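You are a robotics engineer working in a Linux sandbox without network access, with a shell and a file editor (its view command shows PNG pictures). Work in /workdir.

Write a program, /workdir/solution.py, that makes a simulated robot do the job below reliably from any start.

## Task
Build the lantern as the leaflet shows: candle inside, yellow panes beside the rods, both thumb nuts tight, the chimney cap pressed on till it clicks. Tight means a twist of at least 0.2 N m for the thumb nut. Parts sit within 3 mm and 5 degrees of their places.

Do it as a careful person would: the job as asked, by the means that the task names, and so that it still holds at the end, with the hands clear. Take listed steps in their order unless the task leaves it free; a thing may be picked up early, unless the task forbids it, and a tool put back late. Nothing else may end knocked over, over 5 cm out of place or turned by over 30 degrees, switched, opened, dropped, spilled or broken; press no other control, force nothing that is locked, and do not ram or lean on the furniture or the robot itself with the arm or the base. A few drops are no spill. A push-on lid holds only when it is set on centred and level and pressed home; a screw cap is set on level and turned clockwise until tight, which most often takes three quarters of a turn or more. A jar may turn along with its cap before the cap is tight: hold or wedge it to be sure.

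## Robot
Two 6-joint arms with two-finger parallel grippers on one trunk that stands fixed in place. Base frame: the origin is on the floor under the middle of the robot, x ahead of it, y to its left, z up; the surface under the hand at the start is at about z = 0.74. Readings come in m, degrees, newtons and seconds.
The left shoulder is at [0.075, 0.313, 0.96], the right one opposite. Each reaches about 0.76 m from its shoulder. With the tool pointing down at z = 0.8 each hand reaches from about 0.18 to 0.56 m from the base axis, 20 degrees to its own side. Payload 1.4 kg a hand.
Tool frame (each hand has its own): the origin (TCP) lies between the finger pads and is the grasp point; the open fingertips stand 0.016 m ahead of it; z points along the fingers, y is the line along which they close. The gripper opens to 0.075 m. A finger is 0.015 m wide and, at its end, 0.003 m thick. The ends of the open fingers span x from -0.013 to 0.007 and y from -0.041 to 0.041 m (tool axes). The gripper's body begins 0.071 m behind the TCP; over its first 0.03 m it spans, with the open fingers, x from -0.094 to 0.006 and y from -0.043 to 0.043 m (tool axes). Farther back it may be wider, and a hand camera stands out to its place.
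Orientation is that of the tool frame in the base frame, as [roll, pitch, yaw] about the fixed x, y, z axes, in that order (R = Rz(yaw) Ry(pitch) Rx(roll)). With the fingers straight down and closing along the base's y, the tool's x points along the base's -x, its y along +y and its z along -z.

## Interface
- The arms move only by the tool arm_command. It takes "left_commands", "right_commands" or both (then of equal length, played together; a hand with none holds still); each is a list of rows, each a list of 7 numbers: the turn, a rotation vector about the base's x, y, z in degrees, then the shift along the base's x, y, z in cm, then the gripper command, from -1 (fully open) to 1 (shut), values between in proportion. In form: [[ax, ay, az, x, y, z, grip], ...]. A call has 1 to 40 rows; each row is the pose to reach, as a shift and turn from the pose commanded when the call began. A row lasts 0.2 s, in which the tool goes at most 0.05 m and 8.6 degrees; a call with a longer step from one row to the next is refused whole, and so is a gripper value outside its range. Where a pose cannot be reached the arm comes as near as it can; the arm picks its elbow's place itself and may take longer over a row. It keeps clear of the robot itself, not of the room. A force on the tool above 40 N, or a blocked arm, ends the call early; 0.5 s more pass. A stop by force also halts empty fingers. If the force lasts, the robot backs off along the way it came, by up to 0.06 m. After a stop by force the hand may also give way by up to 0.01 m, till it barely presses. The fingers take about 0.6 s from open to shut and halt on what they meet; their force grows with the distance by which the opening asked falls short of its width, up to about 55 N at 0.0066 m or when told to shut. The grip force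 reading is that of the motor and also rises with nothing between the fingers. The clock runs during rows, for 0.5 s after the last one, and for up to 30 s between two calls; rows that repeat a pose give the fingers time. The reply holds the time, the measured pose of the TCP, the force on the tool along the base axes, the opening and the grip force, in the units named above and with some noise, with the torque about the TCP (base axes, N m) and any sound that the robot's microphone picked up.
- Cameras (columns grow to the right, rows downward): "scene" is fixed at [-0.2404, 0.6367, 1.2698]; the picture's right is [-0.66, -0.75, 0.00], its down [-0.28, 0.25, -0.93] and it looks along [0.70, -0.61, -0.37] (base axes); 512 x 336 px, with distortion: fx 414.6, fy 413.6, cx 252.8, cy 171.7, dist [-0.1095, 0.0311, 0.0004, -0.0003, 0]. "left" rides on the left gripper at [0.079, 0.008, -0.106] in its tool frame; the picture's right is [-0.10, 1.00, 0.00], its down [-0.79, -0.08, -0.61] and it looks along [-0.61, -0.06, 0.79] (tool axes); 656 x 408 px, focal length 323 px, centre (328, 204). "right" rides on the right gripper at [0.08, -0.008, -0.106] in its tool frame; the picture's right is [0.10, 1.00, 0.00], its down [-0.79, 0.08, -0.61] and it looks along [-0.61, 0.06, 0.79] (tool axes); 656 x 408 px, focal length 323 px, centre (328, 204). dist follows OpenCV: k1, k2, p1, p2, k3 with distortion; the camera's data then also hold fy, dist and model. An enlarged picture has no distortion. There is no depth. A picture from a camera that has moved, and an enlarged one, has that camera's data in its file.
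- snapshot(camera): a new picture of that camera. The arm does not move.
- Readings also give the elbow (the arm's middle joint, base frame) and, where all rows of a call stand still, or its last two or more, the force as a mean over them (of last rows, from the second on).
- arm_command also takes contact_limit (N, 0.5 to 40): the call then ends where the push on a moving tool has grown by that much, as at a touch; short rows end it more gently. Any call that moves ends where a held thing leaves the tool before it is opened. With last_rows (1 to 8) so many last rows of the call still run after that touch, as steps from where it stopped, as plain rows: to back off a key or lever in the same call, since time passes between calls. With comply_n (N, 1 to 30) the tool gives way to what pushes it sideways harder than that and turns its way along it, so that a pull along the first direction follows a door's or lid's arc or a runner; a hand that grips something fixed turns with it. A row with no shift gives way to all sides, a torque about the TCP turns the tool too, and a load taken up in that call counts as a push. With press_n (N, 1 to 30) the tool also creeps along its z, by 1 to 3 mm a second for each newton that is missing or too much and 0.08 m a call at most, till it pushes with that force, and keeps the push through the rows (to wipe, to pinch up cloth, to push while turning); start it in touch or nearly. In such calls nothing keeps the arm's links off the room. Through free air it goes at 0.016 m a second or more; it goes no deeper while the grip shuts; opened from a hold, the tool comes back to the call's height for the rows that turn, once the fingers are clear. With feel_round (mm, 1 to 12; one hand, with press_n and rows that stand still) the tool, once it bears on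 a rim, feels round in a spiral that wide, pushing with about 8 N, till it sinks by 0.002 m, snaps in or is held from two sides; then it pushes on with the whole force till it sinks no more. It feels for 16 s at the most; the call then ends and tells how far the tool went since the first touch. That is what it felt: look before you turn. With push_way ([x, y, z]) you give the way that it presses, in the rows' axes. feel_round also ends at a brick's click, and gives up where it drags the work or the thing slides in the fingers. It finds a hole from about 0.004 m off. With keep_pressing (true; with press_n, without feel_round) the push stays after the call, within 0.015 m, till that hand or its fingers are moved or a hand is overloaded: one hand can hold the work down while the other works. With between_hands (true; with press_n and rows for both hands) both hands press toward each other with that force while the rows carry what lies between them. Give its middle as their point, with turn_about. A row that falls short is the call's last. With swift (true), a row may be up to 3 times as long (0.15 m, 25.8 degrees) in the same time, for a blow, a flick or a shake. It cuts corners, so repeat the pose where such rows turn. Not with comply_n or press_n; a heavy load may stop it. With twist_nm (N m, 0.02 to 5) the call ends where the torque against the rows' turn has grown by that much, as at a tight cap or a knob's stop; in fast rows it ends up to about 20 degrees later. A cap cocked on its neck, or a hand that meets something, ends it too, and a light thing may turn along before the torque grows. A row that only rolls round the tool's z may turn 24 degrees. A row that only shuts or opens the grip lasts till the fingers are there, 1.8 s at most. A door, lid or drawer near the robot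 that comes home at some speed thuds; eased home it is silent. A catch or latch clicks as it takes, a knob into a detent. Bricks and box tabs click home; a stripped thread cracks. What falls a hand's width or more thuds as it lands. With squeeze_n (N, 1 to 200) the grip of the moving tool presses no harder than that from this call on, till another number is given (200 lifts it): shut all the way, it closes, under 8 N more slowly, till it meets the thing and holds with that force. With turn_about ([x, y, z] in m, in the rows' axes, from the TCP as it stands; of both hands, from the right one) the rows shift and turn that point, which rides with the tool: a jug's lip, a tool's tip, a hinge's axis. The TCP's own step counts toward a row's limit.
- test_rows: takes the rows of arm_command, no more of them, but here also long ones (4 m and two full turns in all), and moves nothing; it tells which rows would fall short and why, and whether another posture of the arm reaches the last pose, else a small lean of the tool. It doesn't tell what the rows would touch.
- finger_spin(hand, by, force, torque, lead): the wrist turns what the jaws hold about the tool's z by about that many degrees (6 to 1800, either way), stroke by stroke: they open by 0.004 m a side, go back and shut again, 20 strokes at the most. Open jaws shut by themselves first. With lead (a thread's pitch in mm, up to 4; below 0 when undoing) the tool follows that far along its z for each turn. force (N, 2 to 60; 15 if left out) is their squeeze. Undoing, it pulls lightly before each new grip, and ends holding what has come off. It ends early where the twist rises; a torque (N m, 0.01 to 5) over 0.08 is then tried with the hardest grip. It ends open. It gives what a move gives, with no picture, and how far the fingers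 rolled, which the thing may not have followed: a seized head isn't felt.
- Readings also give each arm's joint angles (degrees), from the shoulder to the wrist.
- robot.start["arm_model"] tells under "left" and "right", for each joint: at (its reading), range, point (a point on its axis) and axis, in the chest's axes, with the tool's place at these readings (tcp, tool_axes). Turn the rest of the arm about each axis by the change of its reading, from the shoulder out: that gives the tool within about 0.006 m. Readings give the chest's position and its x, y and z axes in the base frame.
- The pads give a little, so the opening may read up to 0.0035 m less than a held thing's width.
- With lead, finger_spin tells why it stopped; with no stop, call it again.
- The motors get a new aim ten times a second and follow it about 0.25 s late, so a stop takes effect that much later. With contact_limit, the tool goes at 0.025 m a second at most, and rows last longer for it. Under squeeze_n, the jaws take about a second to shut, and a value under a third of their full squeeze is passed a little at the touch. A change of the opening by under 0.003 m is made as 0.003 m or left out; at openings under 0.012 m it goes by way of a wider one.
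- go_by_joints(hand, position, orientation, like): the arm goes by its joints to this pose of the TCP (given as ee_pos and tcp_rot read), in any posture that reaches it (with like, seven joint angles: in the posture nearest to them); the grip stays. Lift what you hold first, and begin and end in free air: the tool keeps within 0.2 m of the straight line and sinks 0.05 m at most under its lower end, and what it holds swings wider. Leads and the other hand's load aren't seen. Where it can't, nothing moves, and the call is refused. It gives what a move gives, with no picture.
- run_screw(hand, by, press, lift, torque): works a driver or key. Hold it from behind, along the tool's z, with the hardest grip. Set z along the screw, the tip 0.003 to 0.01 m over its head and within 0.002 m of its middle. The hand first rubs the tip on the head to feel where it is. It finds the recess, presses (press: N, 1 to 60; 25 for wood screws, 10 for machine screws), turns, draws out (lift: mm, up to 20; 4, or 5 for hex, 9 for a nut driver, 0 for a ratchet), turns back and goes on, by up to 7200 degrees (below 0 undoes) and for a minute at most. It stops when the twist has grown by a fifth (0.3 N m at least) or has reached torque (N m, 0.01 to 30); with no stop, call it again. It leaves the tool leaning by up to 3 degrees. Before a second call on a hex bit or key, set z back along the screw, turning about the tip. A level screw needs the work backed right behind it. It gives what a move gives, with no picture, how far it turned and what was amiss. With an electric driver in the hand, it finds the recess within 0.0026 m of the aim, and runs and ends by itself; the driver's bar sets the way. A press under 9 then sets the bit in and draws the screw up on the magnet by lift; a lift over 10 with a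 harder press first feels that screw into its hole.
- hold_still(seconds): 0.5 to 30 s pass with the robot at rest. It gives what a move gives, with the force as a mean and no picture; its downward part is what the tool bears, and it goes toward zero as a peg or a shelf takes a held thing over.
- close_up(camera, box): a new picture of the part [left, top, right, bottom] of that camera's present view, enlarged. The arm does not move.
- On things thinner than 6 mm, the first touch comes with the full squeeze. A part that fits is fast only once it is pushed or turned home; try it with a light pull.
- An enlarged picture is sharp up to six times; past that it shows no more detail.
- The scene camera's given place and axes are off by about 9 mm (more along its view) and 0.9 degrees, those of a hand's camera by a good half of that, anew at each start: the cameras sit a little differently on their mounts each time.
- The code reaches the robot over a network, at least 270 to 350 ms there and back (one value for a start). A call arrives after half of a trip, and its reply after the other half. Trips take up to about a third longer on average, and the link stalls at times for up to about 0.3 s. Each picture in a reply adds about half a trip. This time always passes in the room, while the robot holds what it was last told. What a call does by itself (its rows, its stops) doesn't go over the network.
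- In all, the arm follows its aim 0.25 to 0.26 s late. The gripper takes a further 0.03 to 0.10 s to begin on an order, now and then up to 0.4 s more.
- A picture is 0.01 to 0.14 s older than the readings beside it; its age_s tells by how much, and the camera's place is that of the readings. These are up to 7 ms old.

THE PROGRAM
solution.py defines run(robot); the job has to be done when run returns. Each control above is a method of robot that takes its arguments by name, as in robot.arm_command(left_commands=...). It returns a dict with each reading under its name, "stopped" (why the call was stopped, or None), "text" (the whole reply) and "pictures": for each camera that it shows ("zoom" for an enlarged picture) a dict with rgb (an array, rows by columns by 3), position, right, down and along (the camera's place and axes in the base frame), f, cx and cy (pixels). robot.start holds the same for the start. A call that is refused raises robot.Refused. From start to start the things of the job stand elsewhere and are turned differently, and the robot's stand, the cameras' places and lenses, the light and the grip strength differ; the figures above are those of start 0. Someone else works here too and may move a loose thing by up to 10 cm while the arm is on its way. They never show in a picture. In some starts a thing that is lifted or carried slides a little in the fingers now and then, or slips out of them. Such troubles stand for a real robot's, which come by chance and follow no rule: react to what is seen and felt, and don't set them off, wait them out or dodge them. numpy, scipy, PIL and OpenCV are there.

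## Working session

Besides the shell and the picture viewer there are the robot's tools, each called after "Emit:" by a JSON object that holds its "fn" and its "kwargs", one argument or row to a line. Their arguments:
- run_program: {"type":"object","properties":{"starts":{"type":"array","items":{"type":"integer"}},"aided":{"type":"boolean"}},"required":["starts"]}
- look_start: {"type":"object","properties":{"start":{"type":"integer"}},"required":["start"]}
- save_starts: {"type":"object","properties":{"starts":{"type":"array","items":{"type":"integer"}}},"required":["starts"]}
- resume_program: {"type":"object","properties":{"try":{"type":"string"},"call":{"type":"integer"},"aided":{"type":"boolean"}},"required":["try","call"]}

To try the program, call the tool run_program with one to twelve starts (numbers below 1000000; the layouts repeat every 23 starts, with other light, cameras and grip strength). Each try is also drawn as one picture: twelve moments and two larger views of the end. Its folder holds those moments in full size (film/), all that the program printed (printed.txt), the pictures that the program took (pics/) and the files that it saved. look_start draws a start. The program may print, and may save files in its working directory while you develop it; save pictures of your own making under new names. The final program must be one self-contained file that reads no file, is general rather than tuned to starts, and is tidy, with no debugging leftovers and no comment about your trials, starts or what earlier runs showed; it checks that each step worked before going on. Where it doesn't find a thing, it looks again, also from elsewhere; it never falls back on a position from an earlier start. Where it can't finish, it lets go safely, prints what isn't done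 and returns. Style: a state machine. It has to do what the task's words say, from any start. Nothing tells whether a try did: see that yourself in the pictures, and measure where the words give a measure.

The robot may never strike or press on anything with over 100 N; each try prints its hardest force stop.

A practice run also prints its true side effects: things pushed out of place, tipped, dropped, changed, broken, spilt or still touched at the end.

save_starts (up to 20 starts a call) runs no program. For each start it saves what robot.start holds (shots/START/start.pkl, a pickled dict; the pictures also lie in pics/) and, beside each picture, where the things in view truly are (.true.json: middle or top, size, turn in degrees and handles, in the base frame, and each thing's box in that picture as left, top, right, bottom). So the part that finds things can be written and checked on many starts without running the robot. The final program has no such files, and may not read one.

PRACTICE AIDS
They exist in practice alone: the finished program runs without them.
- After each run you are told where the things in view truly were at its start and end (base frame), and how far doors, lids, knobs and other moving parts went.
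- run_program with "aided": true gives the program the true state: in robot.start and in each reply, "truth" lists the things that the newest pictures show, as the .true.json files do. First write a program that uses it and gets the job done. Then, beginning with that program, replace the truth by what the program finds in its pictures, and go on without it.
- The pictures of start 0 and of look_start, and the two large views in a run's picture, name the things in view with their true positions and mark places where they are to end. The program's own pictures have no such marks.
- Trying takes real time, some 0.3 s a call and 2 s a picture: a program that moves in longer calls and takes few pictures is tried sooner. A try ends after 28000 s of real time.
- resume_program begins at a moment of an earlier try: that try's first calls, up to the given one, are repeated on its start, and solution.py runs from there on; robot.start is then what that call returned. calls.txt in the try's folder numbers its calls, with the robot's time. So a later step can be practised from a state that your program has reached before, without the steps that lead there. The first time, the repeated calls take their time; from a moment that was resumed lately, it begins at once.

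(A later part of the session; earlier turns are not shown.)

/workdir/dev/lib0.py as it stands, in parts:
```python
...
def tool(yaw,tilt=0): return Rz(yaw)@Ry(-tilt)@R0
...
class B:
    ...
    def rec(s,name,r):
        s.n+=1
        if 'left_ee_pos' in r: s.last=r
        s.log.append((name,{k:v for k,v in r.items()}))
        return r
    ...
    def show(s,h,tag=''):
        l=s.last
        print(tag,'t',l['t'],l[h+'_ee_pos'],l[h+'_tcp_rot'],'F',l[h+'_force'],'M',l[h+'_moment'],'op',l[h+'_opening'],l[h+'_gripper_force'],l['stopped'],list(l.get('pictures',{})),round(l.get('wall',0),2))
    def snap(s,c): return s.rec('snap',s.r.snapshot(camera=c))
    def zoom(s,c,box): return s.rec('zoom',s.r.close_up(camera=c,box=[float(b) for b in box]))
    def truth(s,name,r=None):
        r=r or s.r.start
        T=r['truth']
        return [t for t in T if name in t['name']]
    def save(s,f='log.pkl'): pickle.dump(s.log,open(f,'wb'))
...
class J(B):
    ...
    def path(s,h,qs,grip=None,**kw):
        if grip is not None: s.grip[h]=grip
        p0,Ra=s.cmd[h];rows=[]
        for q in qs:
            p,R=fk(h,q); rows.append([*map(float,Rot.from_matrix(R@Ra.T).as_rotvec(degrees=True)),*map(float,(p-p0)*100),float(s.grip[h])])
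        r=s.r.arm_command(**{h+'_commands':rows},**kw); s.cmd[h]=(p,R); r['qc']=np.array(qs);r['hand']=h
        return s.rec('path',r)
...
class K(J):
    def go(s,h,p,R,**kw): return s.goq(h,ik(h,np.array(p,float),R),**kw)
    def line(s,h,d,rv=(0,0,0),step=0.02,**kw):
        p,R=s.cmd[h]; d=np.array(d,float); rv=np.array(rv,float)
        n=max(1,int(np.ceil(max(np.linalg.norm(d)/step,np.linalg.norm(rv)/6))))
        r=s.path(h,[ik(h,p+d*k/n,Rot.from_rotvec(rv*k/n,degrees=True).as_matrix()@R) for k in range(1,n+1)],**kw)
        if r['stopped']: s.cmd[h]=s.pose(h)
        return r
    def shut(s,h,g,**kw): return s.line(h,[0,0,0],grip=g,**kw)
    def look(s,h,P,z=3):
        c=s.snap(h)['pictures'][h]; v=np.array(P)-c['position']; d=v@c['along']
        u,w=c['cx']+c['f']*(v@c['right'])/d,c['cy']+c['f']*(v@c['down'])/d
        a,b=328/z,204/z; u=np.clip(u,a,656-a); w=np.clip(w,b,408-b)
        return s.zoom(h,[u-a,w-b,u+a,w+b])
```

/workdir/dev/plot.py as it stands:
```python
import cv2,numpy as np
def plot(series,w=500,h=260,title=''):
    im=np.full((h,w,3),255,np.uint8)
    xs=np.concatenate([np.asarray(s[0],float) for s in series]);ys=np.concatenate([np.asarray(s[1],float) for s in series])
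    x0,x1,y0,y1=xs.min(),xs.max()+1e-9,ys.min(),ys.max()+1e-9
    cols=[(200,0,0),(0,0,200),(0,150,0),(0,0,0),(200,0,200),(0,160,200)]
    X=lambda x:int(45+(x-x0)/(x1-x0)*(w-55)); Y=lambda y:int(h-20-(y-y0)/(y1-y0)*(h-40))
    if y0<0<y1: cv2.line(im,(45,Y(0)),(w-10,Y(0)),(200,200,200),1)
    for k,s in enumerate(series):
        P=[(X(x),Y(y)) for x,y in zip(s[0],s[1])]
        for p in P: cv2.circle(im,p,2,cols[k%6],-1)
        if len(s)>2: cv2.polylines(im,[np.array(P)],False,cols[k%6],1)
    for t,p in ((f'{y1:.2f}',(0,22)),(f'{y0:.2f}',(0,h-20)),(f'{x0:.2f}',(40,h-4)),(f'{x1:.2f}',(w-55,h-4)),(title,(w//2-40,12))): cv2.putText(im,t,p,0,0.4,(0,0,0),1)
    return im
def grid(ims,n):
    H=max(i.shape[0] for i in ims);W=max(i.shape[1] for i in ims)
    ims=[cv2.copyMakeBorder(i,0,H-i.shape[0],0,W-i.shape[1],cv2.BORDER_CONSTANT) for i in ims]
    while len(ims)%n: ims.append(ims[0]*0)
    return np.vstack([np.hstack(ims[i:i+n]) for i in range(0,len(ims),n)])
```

```bash
cd /workdir; cut -c1-200 runs/007_start1/printed.txt | grep -v -e ^left_ -e ^chest -e elbow; ls runs/007_start1/pics/*.png | xargs -n1 basename | tr '\n' ' '
```

```text
[38.212  73.237  30.117  63.3248 27.1304 62.5601]
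 t 25.3 [0.4761, 0.0794, 0.8141] [179.7, 35.3, -155.4] F [0.2, 1.0, 2.2] M [-0.04, 0.04, -0.02] op 0.0749 0.1 None [] 0
 t 27.2 [0.476, 0.0784, 0.8086] [179.8, 35.2, -155.5] F [-5.9, -5.1, 0.6] M [0.06, -0.09, -0.04] op 0.0749 0.0 stopped in row 3 (right hand): the force on the tool changed by as much as was asked; the
t: 27.2
right_ee_pos: [0.476, 0.0784, 0.8086]
right_tcp_rot: [179.8, 35.2, -155.5]
right_force: [-5.9, -5.1, 0.6]
right_moment: [0.06, -0.09, -0.04]
right_opening: 0.0749
right_gripper_force: 0.0
right_joint angles: [44.3, 52.3, 0.0, 72.3, 21.8, 101.0, 16.3]
right joints allow a turn about the tool's z of: [100.0, -130.0]
stopped in row 3 (right hand): the force on the tool changed by as much as was asked; the commanded pose now lies on the row's line, as far along as the tool got
 t 28.4 [0.4749, 0.0782, 0.8116] [-180.0, 34.7, -155.0] F [6.8, 7.0, -2.6] M [-0.03, 0.0, 0.0] op 0.0749 0.0 None [] 0
 t 32.2 [0.4751, 0.0779, 0.8121] [-179.8, 34.6, -154.9] F [-1.0, -0.6, -0.8] M [-0.02, -0.02, 0.01] op 0.0 32.2 None [] 0
 t 34.6 [0.4751, 0.078, 0.812] [-179.9, 34.6, -154.9] F [-0.5, -1.3, -0.8] M [-0.02, 0.0, 0.01] op 0.0 32.5 None [] 0
 t 35.6 [0.4743, 0.0771, 0.8131] [-179.8, 34.4, -154.9] F [3.6, 3.4, -1.0] M [0.03, 0.0, -0.02] op 0.0 32.4 None [] 0
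 t 36.6 [0.4743, 0.077, 0.8189] [-179.8, 34.4, -154.9] F [1.9, 2.2, -0.6] M [0.05, -0.04, 0.04] op 0.0 32.8 None [] 0
 t 37.6 [0.474, 0.0776, 0.8232] [-179.8, 34.4, -154.8] F [-0.6, -0.2, -1.5] M [0.05, -0.05, 0.06] op 0.0 32.7 None [] 0
 t 38.7 [0.4744, 0.078, 0.8286] [-179.8, 34.4, -154.9] F [-1.2, -2.3, -1.3] M [0.04, -0.03, 0.02] op 0.0 32.3 None [] 0
[-0.13, -0.49, -1.27]
 t 42.0 [0.4761, 0.0809, 0.8213] [179.7, 35.5, -155.1] F [0.2, 0.2, 2.2] M [-0.01, 0.06, 0.06] op 0.0 32.3 None [] 0
 t 43.6 [0.4399, 0.0685, 0.8115] [-179.8, 34.4, -154.9] F [3.5, 3.5, -1.1] M [-0.08, 0.05, 0.03] op 0.0 32.4 None [] 0
 t 45.3 [0.4047, 0.0593, 0.8122] [-179.8, 34.4, -154.8] F [3.5, 4.2, -1.0] M [-0.04, 0.02, 0.04] op 0.0 32.5 None [] 0
 t 46.9 [0.37, 0.0492, 0.8127] [-179.8, 34.4, -154.9] F [2.5, 2.0, 0.2] M [-0.08, 0.05, 0.08] op 0.0 33.0 None [] 0
 t 48.5 [0.3347, 0.0383, 0.8123] [-179.7, 34.4, -154.8] F [-1.1, -3.4, 0.2] M [0.04, 0.03, 0.1] op 0.0 32.5 None [] 0
 t 79.4 [0.4328, 0.2642, 0.8201] [179.6, 30.0, -180.0] F [-1.8, 0.6, 0.3] M [-0.14, -0.05, -0.03] op 0.0133 51.7 None [] 0
 t 81.2 [0.422, 0.2638, 0.8201] [-180.0, 31.2, 179.9] F [3.5, 0.3, 0.6] M [0.01, 0.06, -0.06] op 0.0133 51.6 None [] 0
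 t 82.4 [0.4021, 0.265, 0.8203] [-180.0, 31.1, 179.7] F [8.1, -0.6, -0.4] M [-0.03, 0.06, -0.03] op 0.0133 52.0 None [] 0
 t 83.6 [0.381, 0.2634, 0.8203] [-179.8, 30.9, 179.6] F [5.6, -0.4, 0.5] M [-0.02, 0.06, -0.12] op 0.0133 52.2 None [] 0
 t 84.8 [0.3603, 0.2635, 0.8204] [-179.7, 30.7, 179.6] F [4.8, -0.6, -1.5] M [-0.01, 0.12, -0.11] op 0.0133 51.8 None [] 0
                                                                                                                                                                                                        
000_left.png 000_right.png 000_scene.png 003_right.png 004_zoom.png 005_right.png 006_zoom.png 009_right.png 010_zoom.png 011_right.png 012_zoom.png 015_right.png 016_zoom.png 017_right.png 018_zoom.png 020_right.png 021_zoom.png 023_right.png 024_zoom.png 029_right.png 034_right.png 043_scene.png 050_right.png 056_left.png 058_zoom.png 059_left.png 060_zoom.png 062_left.png 063_zoom.png 064_left.png 065_zoom.png 068_left.png 069_zoom.png 070_left.png 071_zoom.png 073_left.png 075_zoom.png 076_left.png 077_zoom.png 082_left.png 084_left.png 090_left.png 091_scene.png 
```

View /workdir/runs/007_start1/film.png

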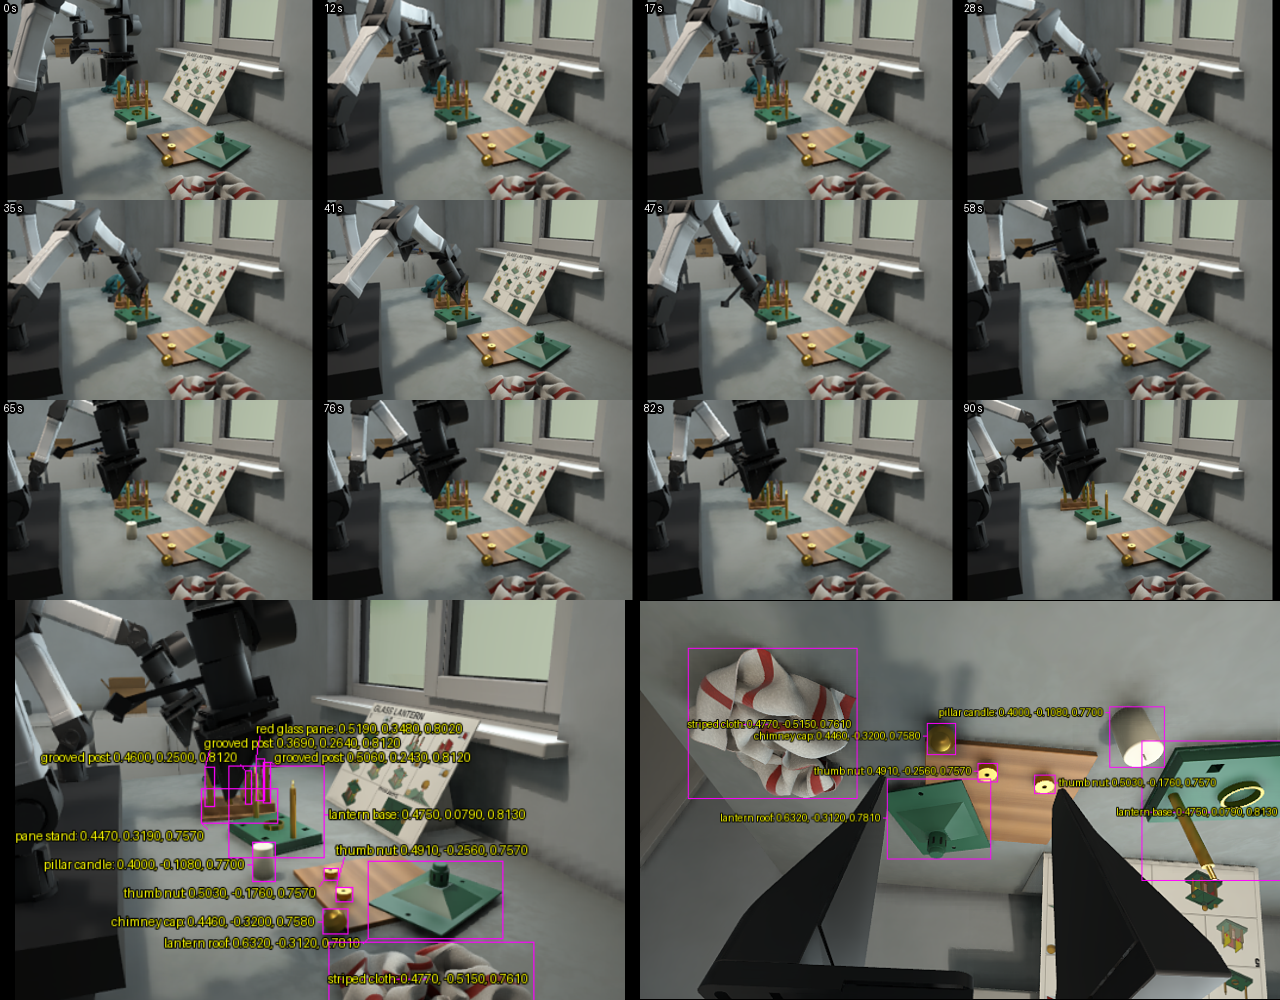

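```bash
cd /workdir; cat > dev/mont.py <<'E'
import sys,cv2,glob,numpy as np
sys.path.insert(0,'/workdir/dev')
from plot import grid
d=sys.argv[1]; n=int(sys.argv[2]); sc=float(sys.argv[3]); ims=[]
for k in sys.argv[4:]:
    f=glob.glob(f'/workdir/runs/{d}*/pics/{int(k):03d}_*.png')[0] if k.isdigit() else glob.glob(f'/workdir/runs/{d}*/{k}')[0]
    im=cv2.imread(f)
    if 'scene' not in f and k.isdigit(): im=im[::-1,::-1].copy()
    im=cv2.resize(im,None,fx=sc,fy=sc,interpolation=cv2.INTER_CUBIC if sc>1 else cv2.INTER_AREA)
    cv2.putText(im,k,(3,14),0,0.5,(0,255,255),1); ims.append(im)
cv2.imwrite('/workdir/tmp/a.png',grid(ims,n))
E
python3 dev/mont.py 007 2 1 4 10 18 24 58 64 70 77
```

```text
(no output)
```

View /workdir/tmp/a.png

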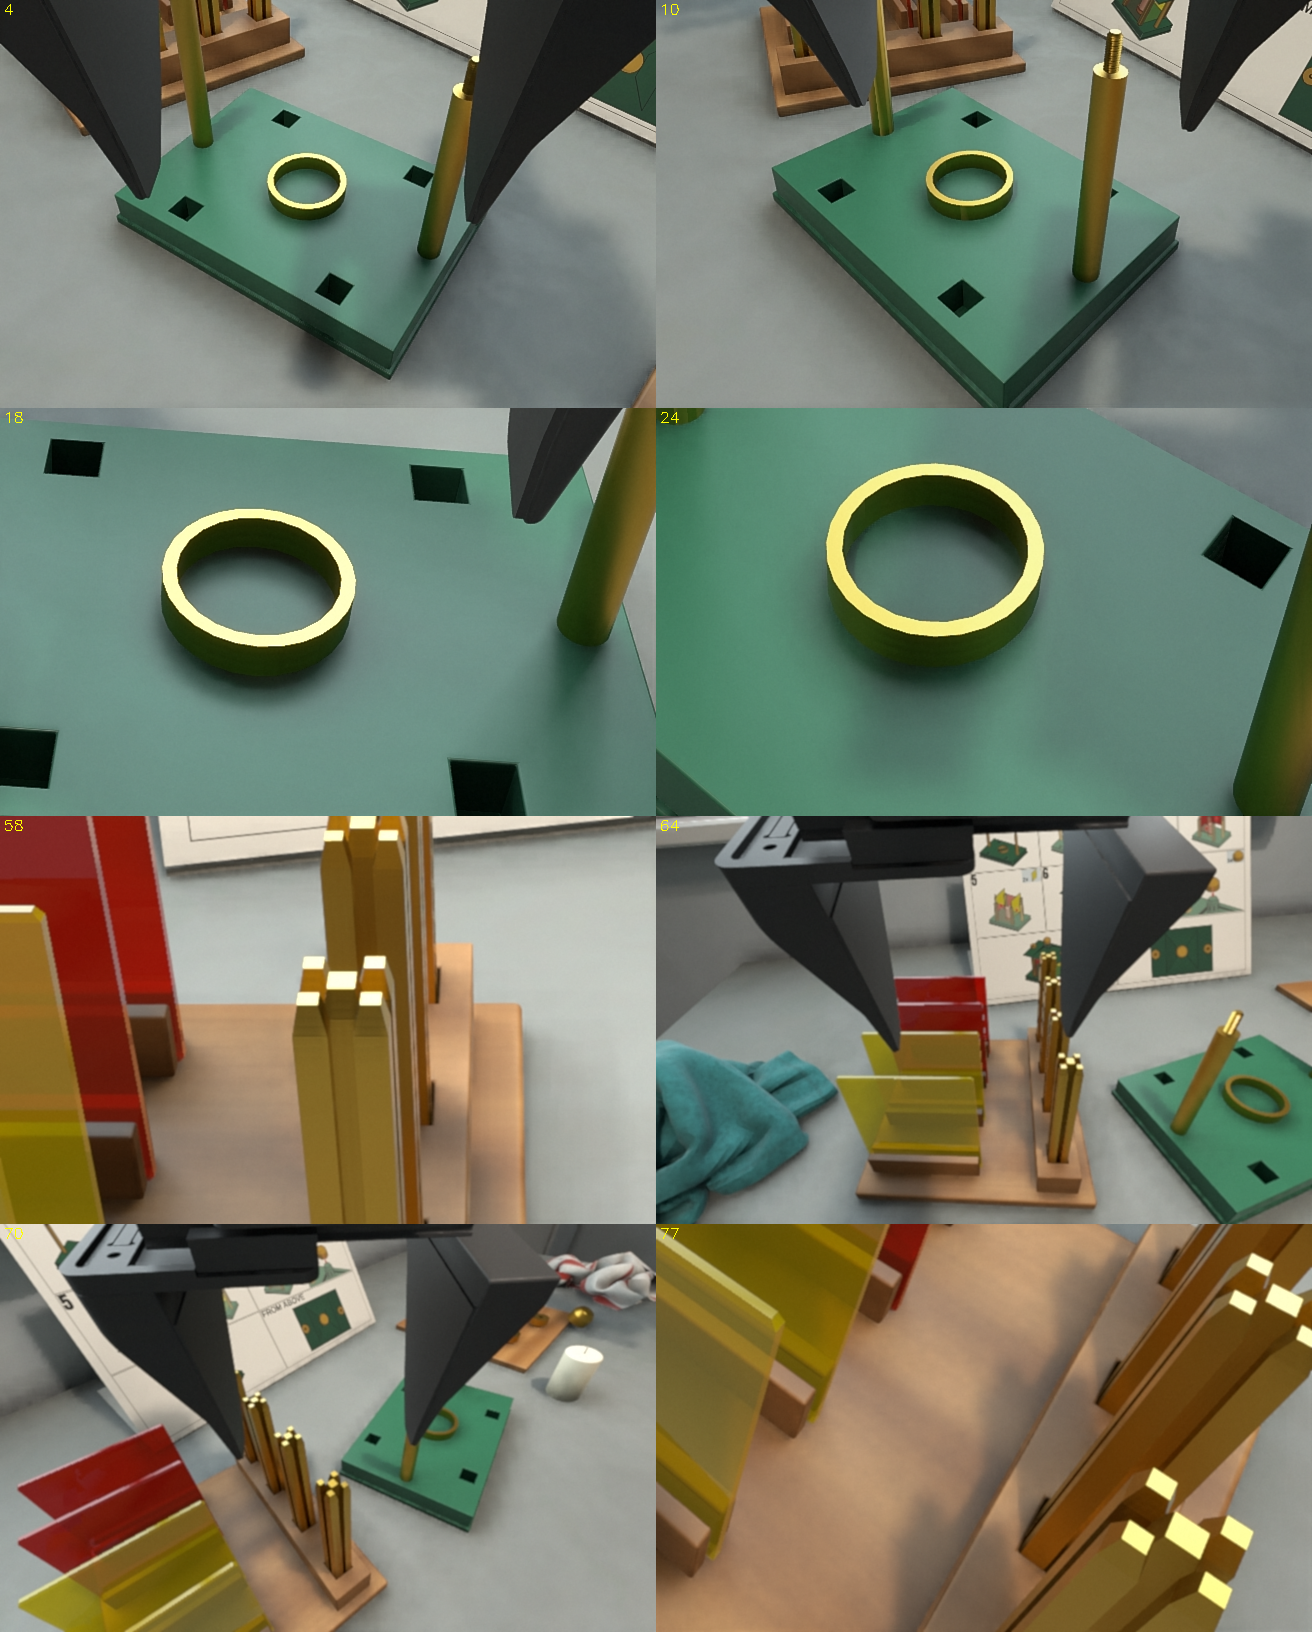

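```bash
cd /workdir; python3 -c "
import pickle
for s in range(23):
    st=pickle.load(open(f'shots/{s}/start.pkl','rb'))
    print(s,[(p['rgb'].shape,p['f'],p['cx'],p['cy'],p.get('dist')) for c,p in st['pictures'].items() if c!='scene'])
" | awk '{$1="";print}' | sort | uniq -c
cat dev/lib0.py > solution.py; cat >> solution.py <<'E'
def run(robot):
    b=K(robot);h='right'
    base=b.truth('base')[0]; c=np.array(base['centre']); 
    b.go('left',[0.3,0.42,0.98],tool(0,15))
    for g in (-1,-0.5,0,0.5,0.8,1):
        b.shut('left',g); b.shut('left',g); b.snap('left'); b.zoom('left',[200,120,456,280]); b.show('left')
    b.shut('left',0)
    R=tool(25,35)
    b.go(h,[c[0],c[1],0.95],R)
    b.line(h,[0,0,-0.15]); b.show(h)
    for k in range(8):
        b.line(h,[0,0,-0.004]); b.show(h,str(b.cmd[h][0]))
    b.snap(h)
    b.line(h,[0,0,0.006]); b.show(h)
    r=b.shut(h,1,squeeze_n=30); b.show(h); b.snap(h)
    for k in range(4):
        b.line(h,[0,0,0.005]); b.show(h,str(b.cmd[h][0]))
    r=b.rec('hold',robot.hold_still(seconds=1)); print(r[h+'_mean force']); b.snap('scene')
    b.line(h,[0,0,-0.02]); b.show(h)
    for k in range(3):
        b.line(h,[-0.035,0.0,0],step=0.01); b.show(h)
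    b.snap(h)
    b.shut(h,-1); b.line(h,[0,0,0.16]); b.go(h,[0.3,-0.3,0.97],tool(0,15))
    h='left'
    post=min(b.truth('post'),key=lambda t:t['centre'][0]); c=np.array(post['centre'])
    b.go(h,[c[0],c[1],0.93],tool(post['yaw']+90,20),grip=0)
    b.line(h,[0,0,-0.075]); b.snap(h)
    b.shut(h,1); b.show(h); b.snap(h)
    b.line(h,[0,0,0.05]);b.show(h); b.line(h,[-0.1,0,0.0]); b.look(h,b.cmd[h][0]-[0,0,.1],5); b.look(h,b.cmd[h][0]-[0,0,.1],2)
    b.go(h,[0.27,0.1,1.0],tool(-20,20)); b.show(h)
    b.go('right',[0.27,-0.05,0.92],tool(80,50)); b.look('right',[0.27,0.1,0.9],6); b.look('right',[0.27,0.1,0.95],2)
    b.go('right',[0.27,0.03,0.85],tool(80,70)); b.look('right',[0.27,0.1,0.9],4)
    b.go('right',[0.3,-0.3,0.97],tool(0,15))
    b.go(h,[0.25,0.3,0.86],tool(0,20)); b.shut(h,0); b.line(h,[0,0,0.1])
    pane=min(b.truth('glass'),key=lambda t:t['centre'][0]); c=np.array(pane['centre'])
    R=tool(pane['yaw']+180,0)
    b.go(h,[c[0],c[1],0.91],R,grip=0.2)
    b.line(h,[0,0,-0.07]); b.snap(h)
    b.shut(h,1,squeeze_n=20); b.show(h); b.snap(h)
    b.line(h,[0,0,0.05]);b.show(h); b.line(h,[-0.1,0,0.0]); b.look(h,b.cmd[h][0]-[0,0,.09],2)
    b.go(h,[0.27,0.1,0.98],tool(0,0)); b.show(h)
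    b.go('right',[0.27,-0.05,0.9],tool(80,50)); b.look('right',[0.27,0.1,0.92],2);b.look('right',[0.31,0.1,0.9],5)
    b.go('right',[0.38,-0.03,0.86],tool(110,60)); b.look('right',[0.31,0.1,0.9],3)
    b.go('right',[0.3,-0.3,0.97],tool(0,15))
    b.go(h,[0.25,0.2,0.84],tool(0,0)); b.shut(h,-1); b.line(h,[0,0,0.1])
    h='right'
    roof=b.truth('roof')[0]; c=np.array(roof['centre'])
    b.go(h,[c[0]-0.1,c[1],0.9],tool(0,15)); b.look(h,c,2.5)
    b.go(h,[c[0],c[1],0.87],tool(0,38)); b.look(h,c,2)
    b.line(h,[0,0,-0.075]); b.shut(h,1,squeeze_n=200); b.show(h);b.snap(h)
    b.line(h,[0,0,0.1]); b.show(h); b.snap(h)
    b.go(h,[0.35,-0.1,1.08],tool(30,50)); r=b.rec('hold',robot.hold_still(seconds=1)); print(r[h+'_mean force']); b.snap(h)
    b.go('left',[0.27,0.08,0.9],tool(-65,75)); b.look('left',[0.35,-0.1,1.04],2)
    b.save()
    print(' '*2500)
E
```

```text
     23  [((408, 656, 3), 323.0, 328.0, 204.0, None), ((408, 656, 3), 323.0, 328.0, 204.0, None)]
```

Emit:
{"fn": "run_program", "kwargs": {
  "starts": [1],
  "aided": true
}}

```text
start 1: the program ran to its end; ended at 149 s after 117 calls; force stops 0; side effects: lamp roof is still touched; picture: runs/008_start1/film.png
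truly, at the start (base frame, m): lantern base middle [0.475, 0.079, 0.813], turned -76.0 degrees; grooved post middle [0.577, 0.245, 0.812], turned -98.0 degrees; grooved post middle [0.532, 0.251, 0.812], turned -98.0 degrees; grooved post middle [0.486, 0.258, 0.812], turned -98.0 degrees; grooved post middle [0.441, 0.264, 0.812], turned -98.0 degrees; red glass pane middle [0.591, 0.35, 0.802], turned -98.0 degrees; red glass pane middle [0.545, 0.356, 0.802], turned -98.0 degrees; yellow glass pane middle [0.503, 0.363, 0.802], turned -98.0 degrees; yellow glass pane middle [0.457, 0.369, 0.802], turned -98.0 degrees; pillar candle middle [0.4, -0.108, 0.77], turned -123.0 degrees; lantern roof middle [0.632, -0.312, 0.781], turned -157.0 degrees; thumb nut middle [0.503, -0.176, 0.757], turned 30.0 degrees; thumb nut middle [0.491, -0.256, 0.757], turned 92.0 degrees; chimney cap middle [0.446, -0.32, 0.758], turned 8.0 degrees; teal t-shirt middle [0.503, 0.589, 0.772], its own corners (two of the hem, then the upper outer ends) [[0.424, 0.585, 0.741], [0.496, 0.593, 0.741], [0.552, 0.491, 0.741], [0.448, 0.666, 0.741]], the middle of its top edge [0.587, 0.566, 0.745], 20% lying open; square parts board middle [0.565, -0.227, 0.745], turned -88.0 degrees
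truly, at the end (base frame, m): lantern base middle [0.43, 0.07, 0.813], turned -83.0 degrees; grooved post middle [0.577, 0.245, 0.812], turned -98.0 degrees; grooved post middle [0.532, 0.251, 0.812], turned -98.0 degrees; grooved post middle [0.486, 0.258, 0.812], turned -98.0 degrees; grooved post middle [0.263, 0.281, 0.802], turned -92.0 degrees; red glass pane middle [0.591, 0.35, 0.802], turned -98.0 degrees; red glass pane middle [0.545, 0.356, 0.802], turned -98.0 degrees; yellow glass pane middle [0.503, 0.363, 0.802], turned -98.0 degrees; yellow glass pane middle [0.458, 0.369, 0.802], turned -98.0 degrees; pillar candle middle [0.4, -0.108, 0.77], turned -123.0 degrees; lantern roof middle [0.347, -0.106, 1.043], turned -126.0 degrees; thumb nut middle [0.503, -0.175, 0.757], turned 30.0 degrees; thumb nut middle [0.491, -0.256, 0.757], turned 92.0 degrees; chimney cap middle [0.446, -0.32, 0.758], turned 8.0 degrees; pane stand middle [0.518, 0.32, 0.757], turned -98.0 degrees; square parts board middle [0.565, -0.227, 0.745], turned -88.0 degrees
```

```bash
cd /workdir; cut -c1-170 runs/008_start1/printed.txt ; ls runs/008_start1/pics/*.png | xargs -n1 basename | sed 's/.png//' | tr '\n' ' '
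```

```text
 t 3.4 [0.2986, 0.4215, 0.9801] [180.0, 14.6, 179.6] F [0.9, 0.6, 0.0] M [0.02, -0.01, 0.01] op 0.0749 0.1 None [] 0
 t 6.6 [0.2987, 0.4212, 0.9797] [-179.9, 14.7, 180.0] F [0.4, 0.5, 0.5] M [0.02, 0.05, -0.02] op 0.0562 0.1 None [] 0
 t 9.8 [0.2986, 0.4211, 0.9797] [-180.0, 14.7, 180.0] F [1.6, 1.4, 0.4] M [0.0, -0.02, 0.01] op 0.0378 0.1 None [] 0
 t 13.0 [0.2984, 0.4206, 0.9794] [-179.8, 14.9, -179.9] F [1.2, 0.7, 0.6] M [0.05, 0.05, 0.02] op 0.0191 0.1 None [] 0
 t 16.3 [0.2984, 0.4202, 0.9797] [-179.8, 14.8, 180.0] F [-1.0, -0.7, -1.4] M [-0.03, -0.01, 0.01] op 0.0082 0.0 None [] 0
 t 19.3 [0.2984, 0.4204, 0.9797] [-179.8, 14.8, 180.0] F [0.1, 0.6, -0.3] M [-0.03, -0.02, 0.0] op 0.0 39.7 None [] 0
 t 26.2 [0.4771, 0.0801, 0.8055] [179.9, 35.4, -155.3] F [6.6, 6.0, -0.3] M [-0.05, 0.07, -0.02] op 0.0749 0.1 None [] 0
[0.475 0.079 0.796] t 27.2 [0.4772, 0.0798, 0.8015] [179.9, 35.3, -155.3] F [1.7, 1.8, 1.2] M [-0.04, 0.06, -0.04] op 0.0749 0.1 None [] 0
[0.475 0.079 0.792] t 28.3 [0.4774, 0.0794, 0.7977] [179.9, 35.4, -155.3] F [-1.5, -0.2, 3.1] M [-0.08, 0.1, -0.1] op 0.0749 0.0 None [] 0
[0.475 0.079 0.788] t 29.3 [0.476, 0.081, 0.7926] [179.9, 35.3, -155.1] F [0.3, -0.4, 2.6] M [-0.08, 0.05, 0.0] op 0.0749 0.0 None [] 0
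[0.475 0.079 0.784] t 30.3 [0.4765, 0.0799, 0.7893] [179.9, 35.3, -155.2] F [-1.9, -1.2, 1.2] M [0.01, 0.04, -0.02] op 0.0749 0.0 None [] 0
[0.475 0.079 0.78 ] t 31.4 [0.4772, 0.0809, 0.789] [179.7, 35.6, -155.2] F [-0.4, 1.1, 1.4] M [-0.06, 0.06, -0.02] op 0.0749 0.1 None [] 0
[0.475 0.079 0.776] t 32.4 [0.4781, 0.0818, 0.7889] [179.6, 36.0, -155.3] F [-0.6, -0.9, 2.3] M [-0.01, 0.06, -0.04] op 0.0749 0.0 None [] 0
[0.475 0.079 0.772] t 33.4 [0.4789, 0.0828, 0.7883] [179.4, 36.3, -155.4] F [-0.9, 0.0, 3.0] M [-0.04, 0.11, 0.0] op 0.0749 0.0 None [] 0
[0.475 0.079 0.768] t 34.4 [0.4797, 0.084, 0.7879] [179.2, 36.6, -155.5] F [-2.7, -3.4, 4.7] M [0.02, 0.08, 0.03] op 0.0749 0.1 None [] 0
 t 36.0 [0.4794, 0.0846, 0.7887] [179.2, 36.6, -155.4] F [0.7, -0.2, 1.5] M [0.03, 0.08, 0.04] op 0.0749 0.1 None [] 0
 t 38.4 [0.4791, 0.0869, 0.788] [178.6, 36.8, -155.7] F [-1.3, -1.9, 3.6] M [0.06, 0.01, 0.12] op 0.0449 31.3 None [] 0
[0.475 0.079 0.779] t 39.9 [0.479, 0.0872, 0.7889] [178.5, 36.8, -155.6] F [8.3, 8.0, -1.0] M [-0.12, 0.13, 0.14] op 0.0449 31.2 None [] 0
[0.475 0.079 0.784] t 40.9 [0.4793, 0.0867, 0.7888] [178.5, 36.8, -155.6] F [1.4, 2.1, -0.1] M [0.01, -0.03, 0.03] op 0.0449 30.3 None [] 0
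[0.475 0.079 0.789] t 42.0 [0.4792, 0.0868, 0.7891] [178.5, 36.8, -155.6] F [0.2, 1.0, -2.7] M [0.02, -0.04, 0.07] op 0.0449 31.6 None [] 0
[0.475 0.079 0.794] t 43.0 [0.4792, 0.087, 0.7895] [178.5, 36.8, -155.6] F [3.0, 2.7, -4.6] M [-0.01, -0.08, 0.09] op 0.0449 30.7 None [] 0
[0.58, 0.67, -4.04]
 t 46.3 [0.4792, 0.0868, 0.7878] [178.6, 36.7, -155.6] F [-7.4, -6.3, 5.1] M [0.26, -0.02, 0.1] op 0.0449 31.3 None [] 0
 t 48.0 [0.4738, 0.0899, 0.7898] [178.3, 42.2, -156.9] F [13.0, 7.7, 0.5] M [-0.08, 0.02, 0.28] op 0.0449 30.9 None [] 0
 t 49.6 [0.4491, 0.0849, 0.7885] [177.5, 43.4, -161.2] F [11.3, 4.0, 0.2] M [0.33, -0.08, -0.07] op 0.0452 32.2 None [] 0
 t 51.2 [0.4188, 0.0805, 0.7886] [178.0, 43.6, -162.4] F [11.8, 1.6, -1.1] M [0.46, -0.05, -0.02] op 0.0452 32.0 None [] 0
 t 64.0 [0.4415, 0.2637, 0.8567] [-179.6, 20.1, 172.1] F [2.2, 0.2, 0.7] M [0.04, 0.05, -0.02] op 0.0133 52.2 None [] 0
 t 65.9 [0.4391, 0.2647, 0.9002] [-179.9, 19.2, 172.1] F [-5.1, 0.3, -2.9] M [-0.02, -0.11, -0.02] op 0.0133 52.1 None [] 0
 t 71.9 [0.2684, 0.1002, 0.9976] [-179.6, 19.7, 160.2] F [-1.9, 2.4, -2.6] M [-0.09, 0.02, -0.08] op 0.0133 52.5 None [] 0
 t 99.2 [0.4704, 0.3469, 0.8601] [-179.4, -0.6, -100.6] F [-3.5, -0.5, -2.2] M [-0.01, 0.09, 0.05] op 0.0 19.6 None [] 0
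 t 101.1 [0.472, 0.3473, 0.9056] [-179.4, -0.6, -100.6] F [-6.0, -1.9, -2.6] M [0.03, -0.08, 0.03] op 0.0 19.5 None [] 0
 t 106.9 [0.2837, 0.0796, 0.9996] [-178.9, -0.1, 177.7] F [-4.5, 3.6, -2.3] M [-0.05, 0.03, 0.04] op 0.0 19.4 None [] 0
 t 134.9 [0.6342, -0.3127, 0.799] [-179.9, 38.4, -180.0] F [-2.0, -0.2, 0.5] M [-0.1, -0.02, -0.07] op 0.0293 52.1 None [] 0
 t 137.2 [0.6214, -0.3119, 0.8711] [180.0, 34.2, 179.9] F [-10.2, 1.1, -5.5] M [-0.01, -0.12, 0.0] op 0.0293 51.8 None [] 0
[1.81, 0.65, -1.67]
                                                                                                                                                                          
000_left 000_right 000_scene 004_left 005_zoom 009_left 010_zoom 013_left 014_zoom 018_left 019_zoom 023_left 024_zoom 027_left 028_zoom 043_right 047_right 054_scene 060_right 067_left 070_left 073_left 074_zoom 075_left 077_zoom 081_right 082_zoom 083_right 084_zoom 087_right 088_zoom 097_left 100_left 104_left 105_zoom 109_right 110_zoom 111_right 112_zoom 114_right 115_zoom 123_right 124_zoom 126_right 127_zoom 131_right 133_right 137_right 139_left 140_zoom 
```

```bash
cd /workdir; python3 dev/mont.py 008 2 1 70 74 82 88 124 127 133 140
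```

```text
(no output)
```

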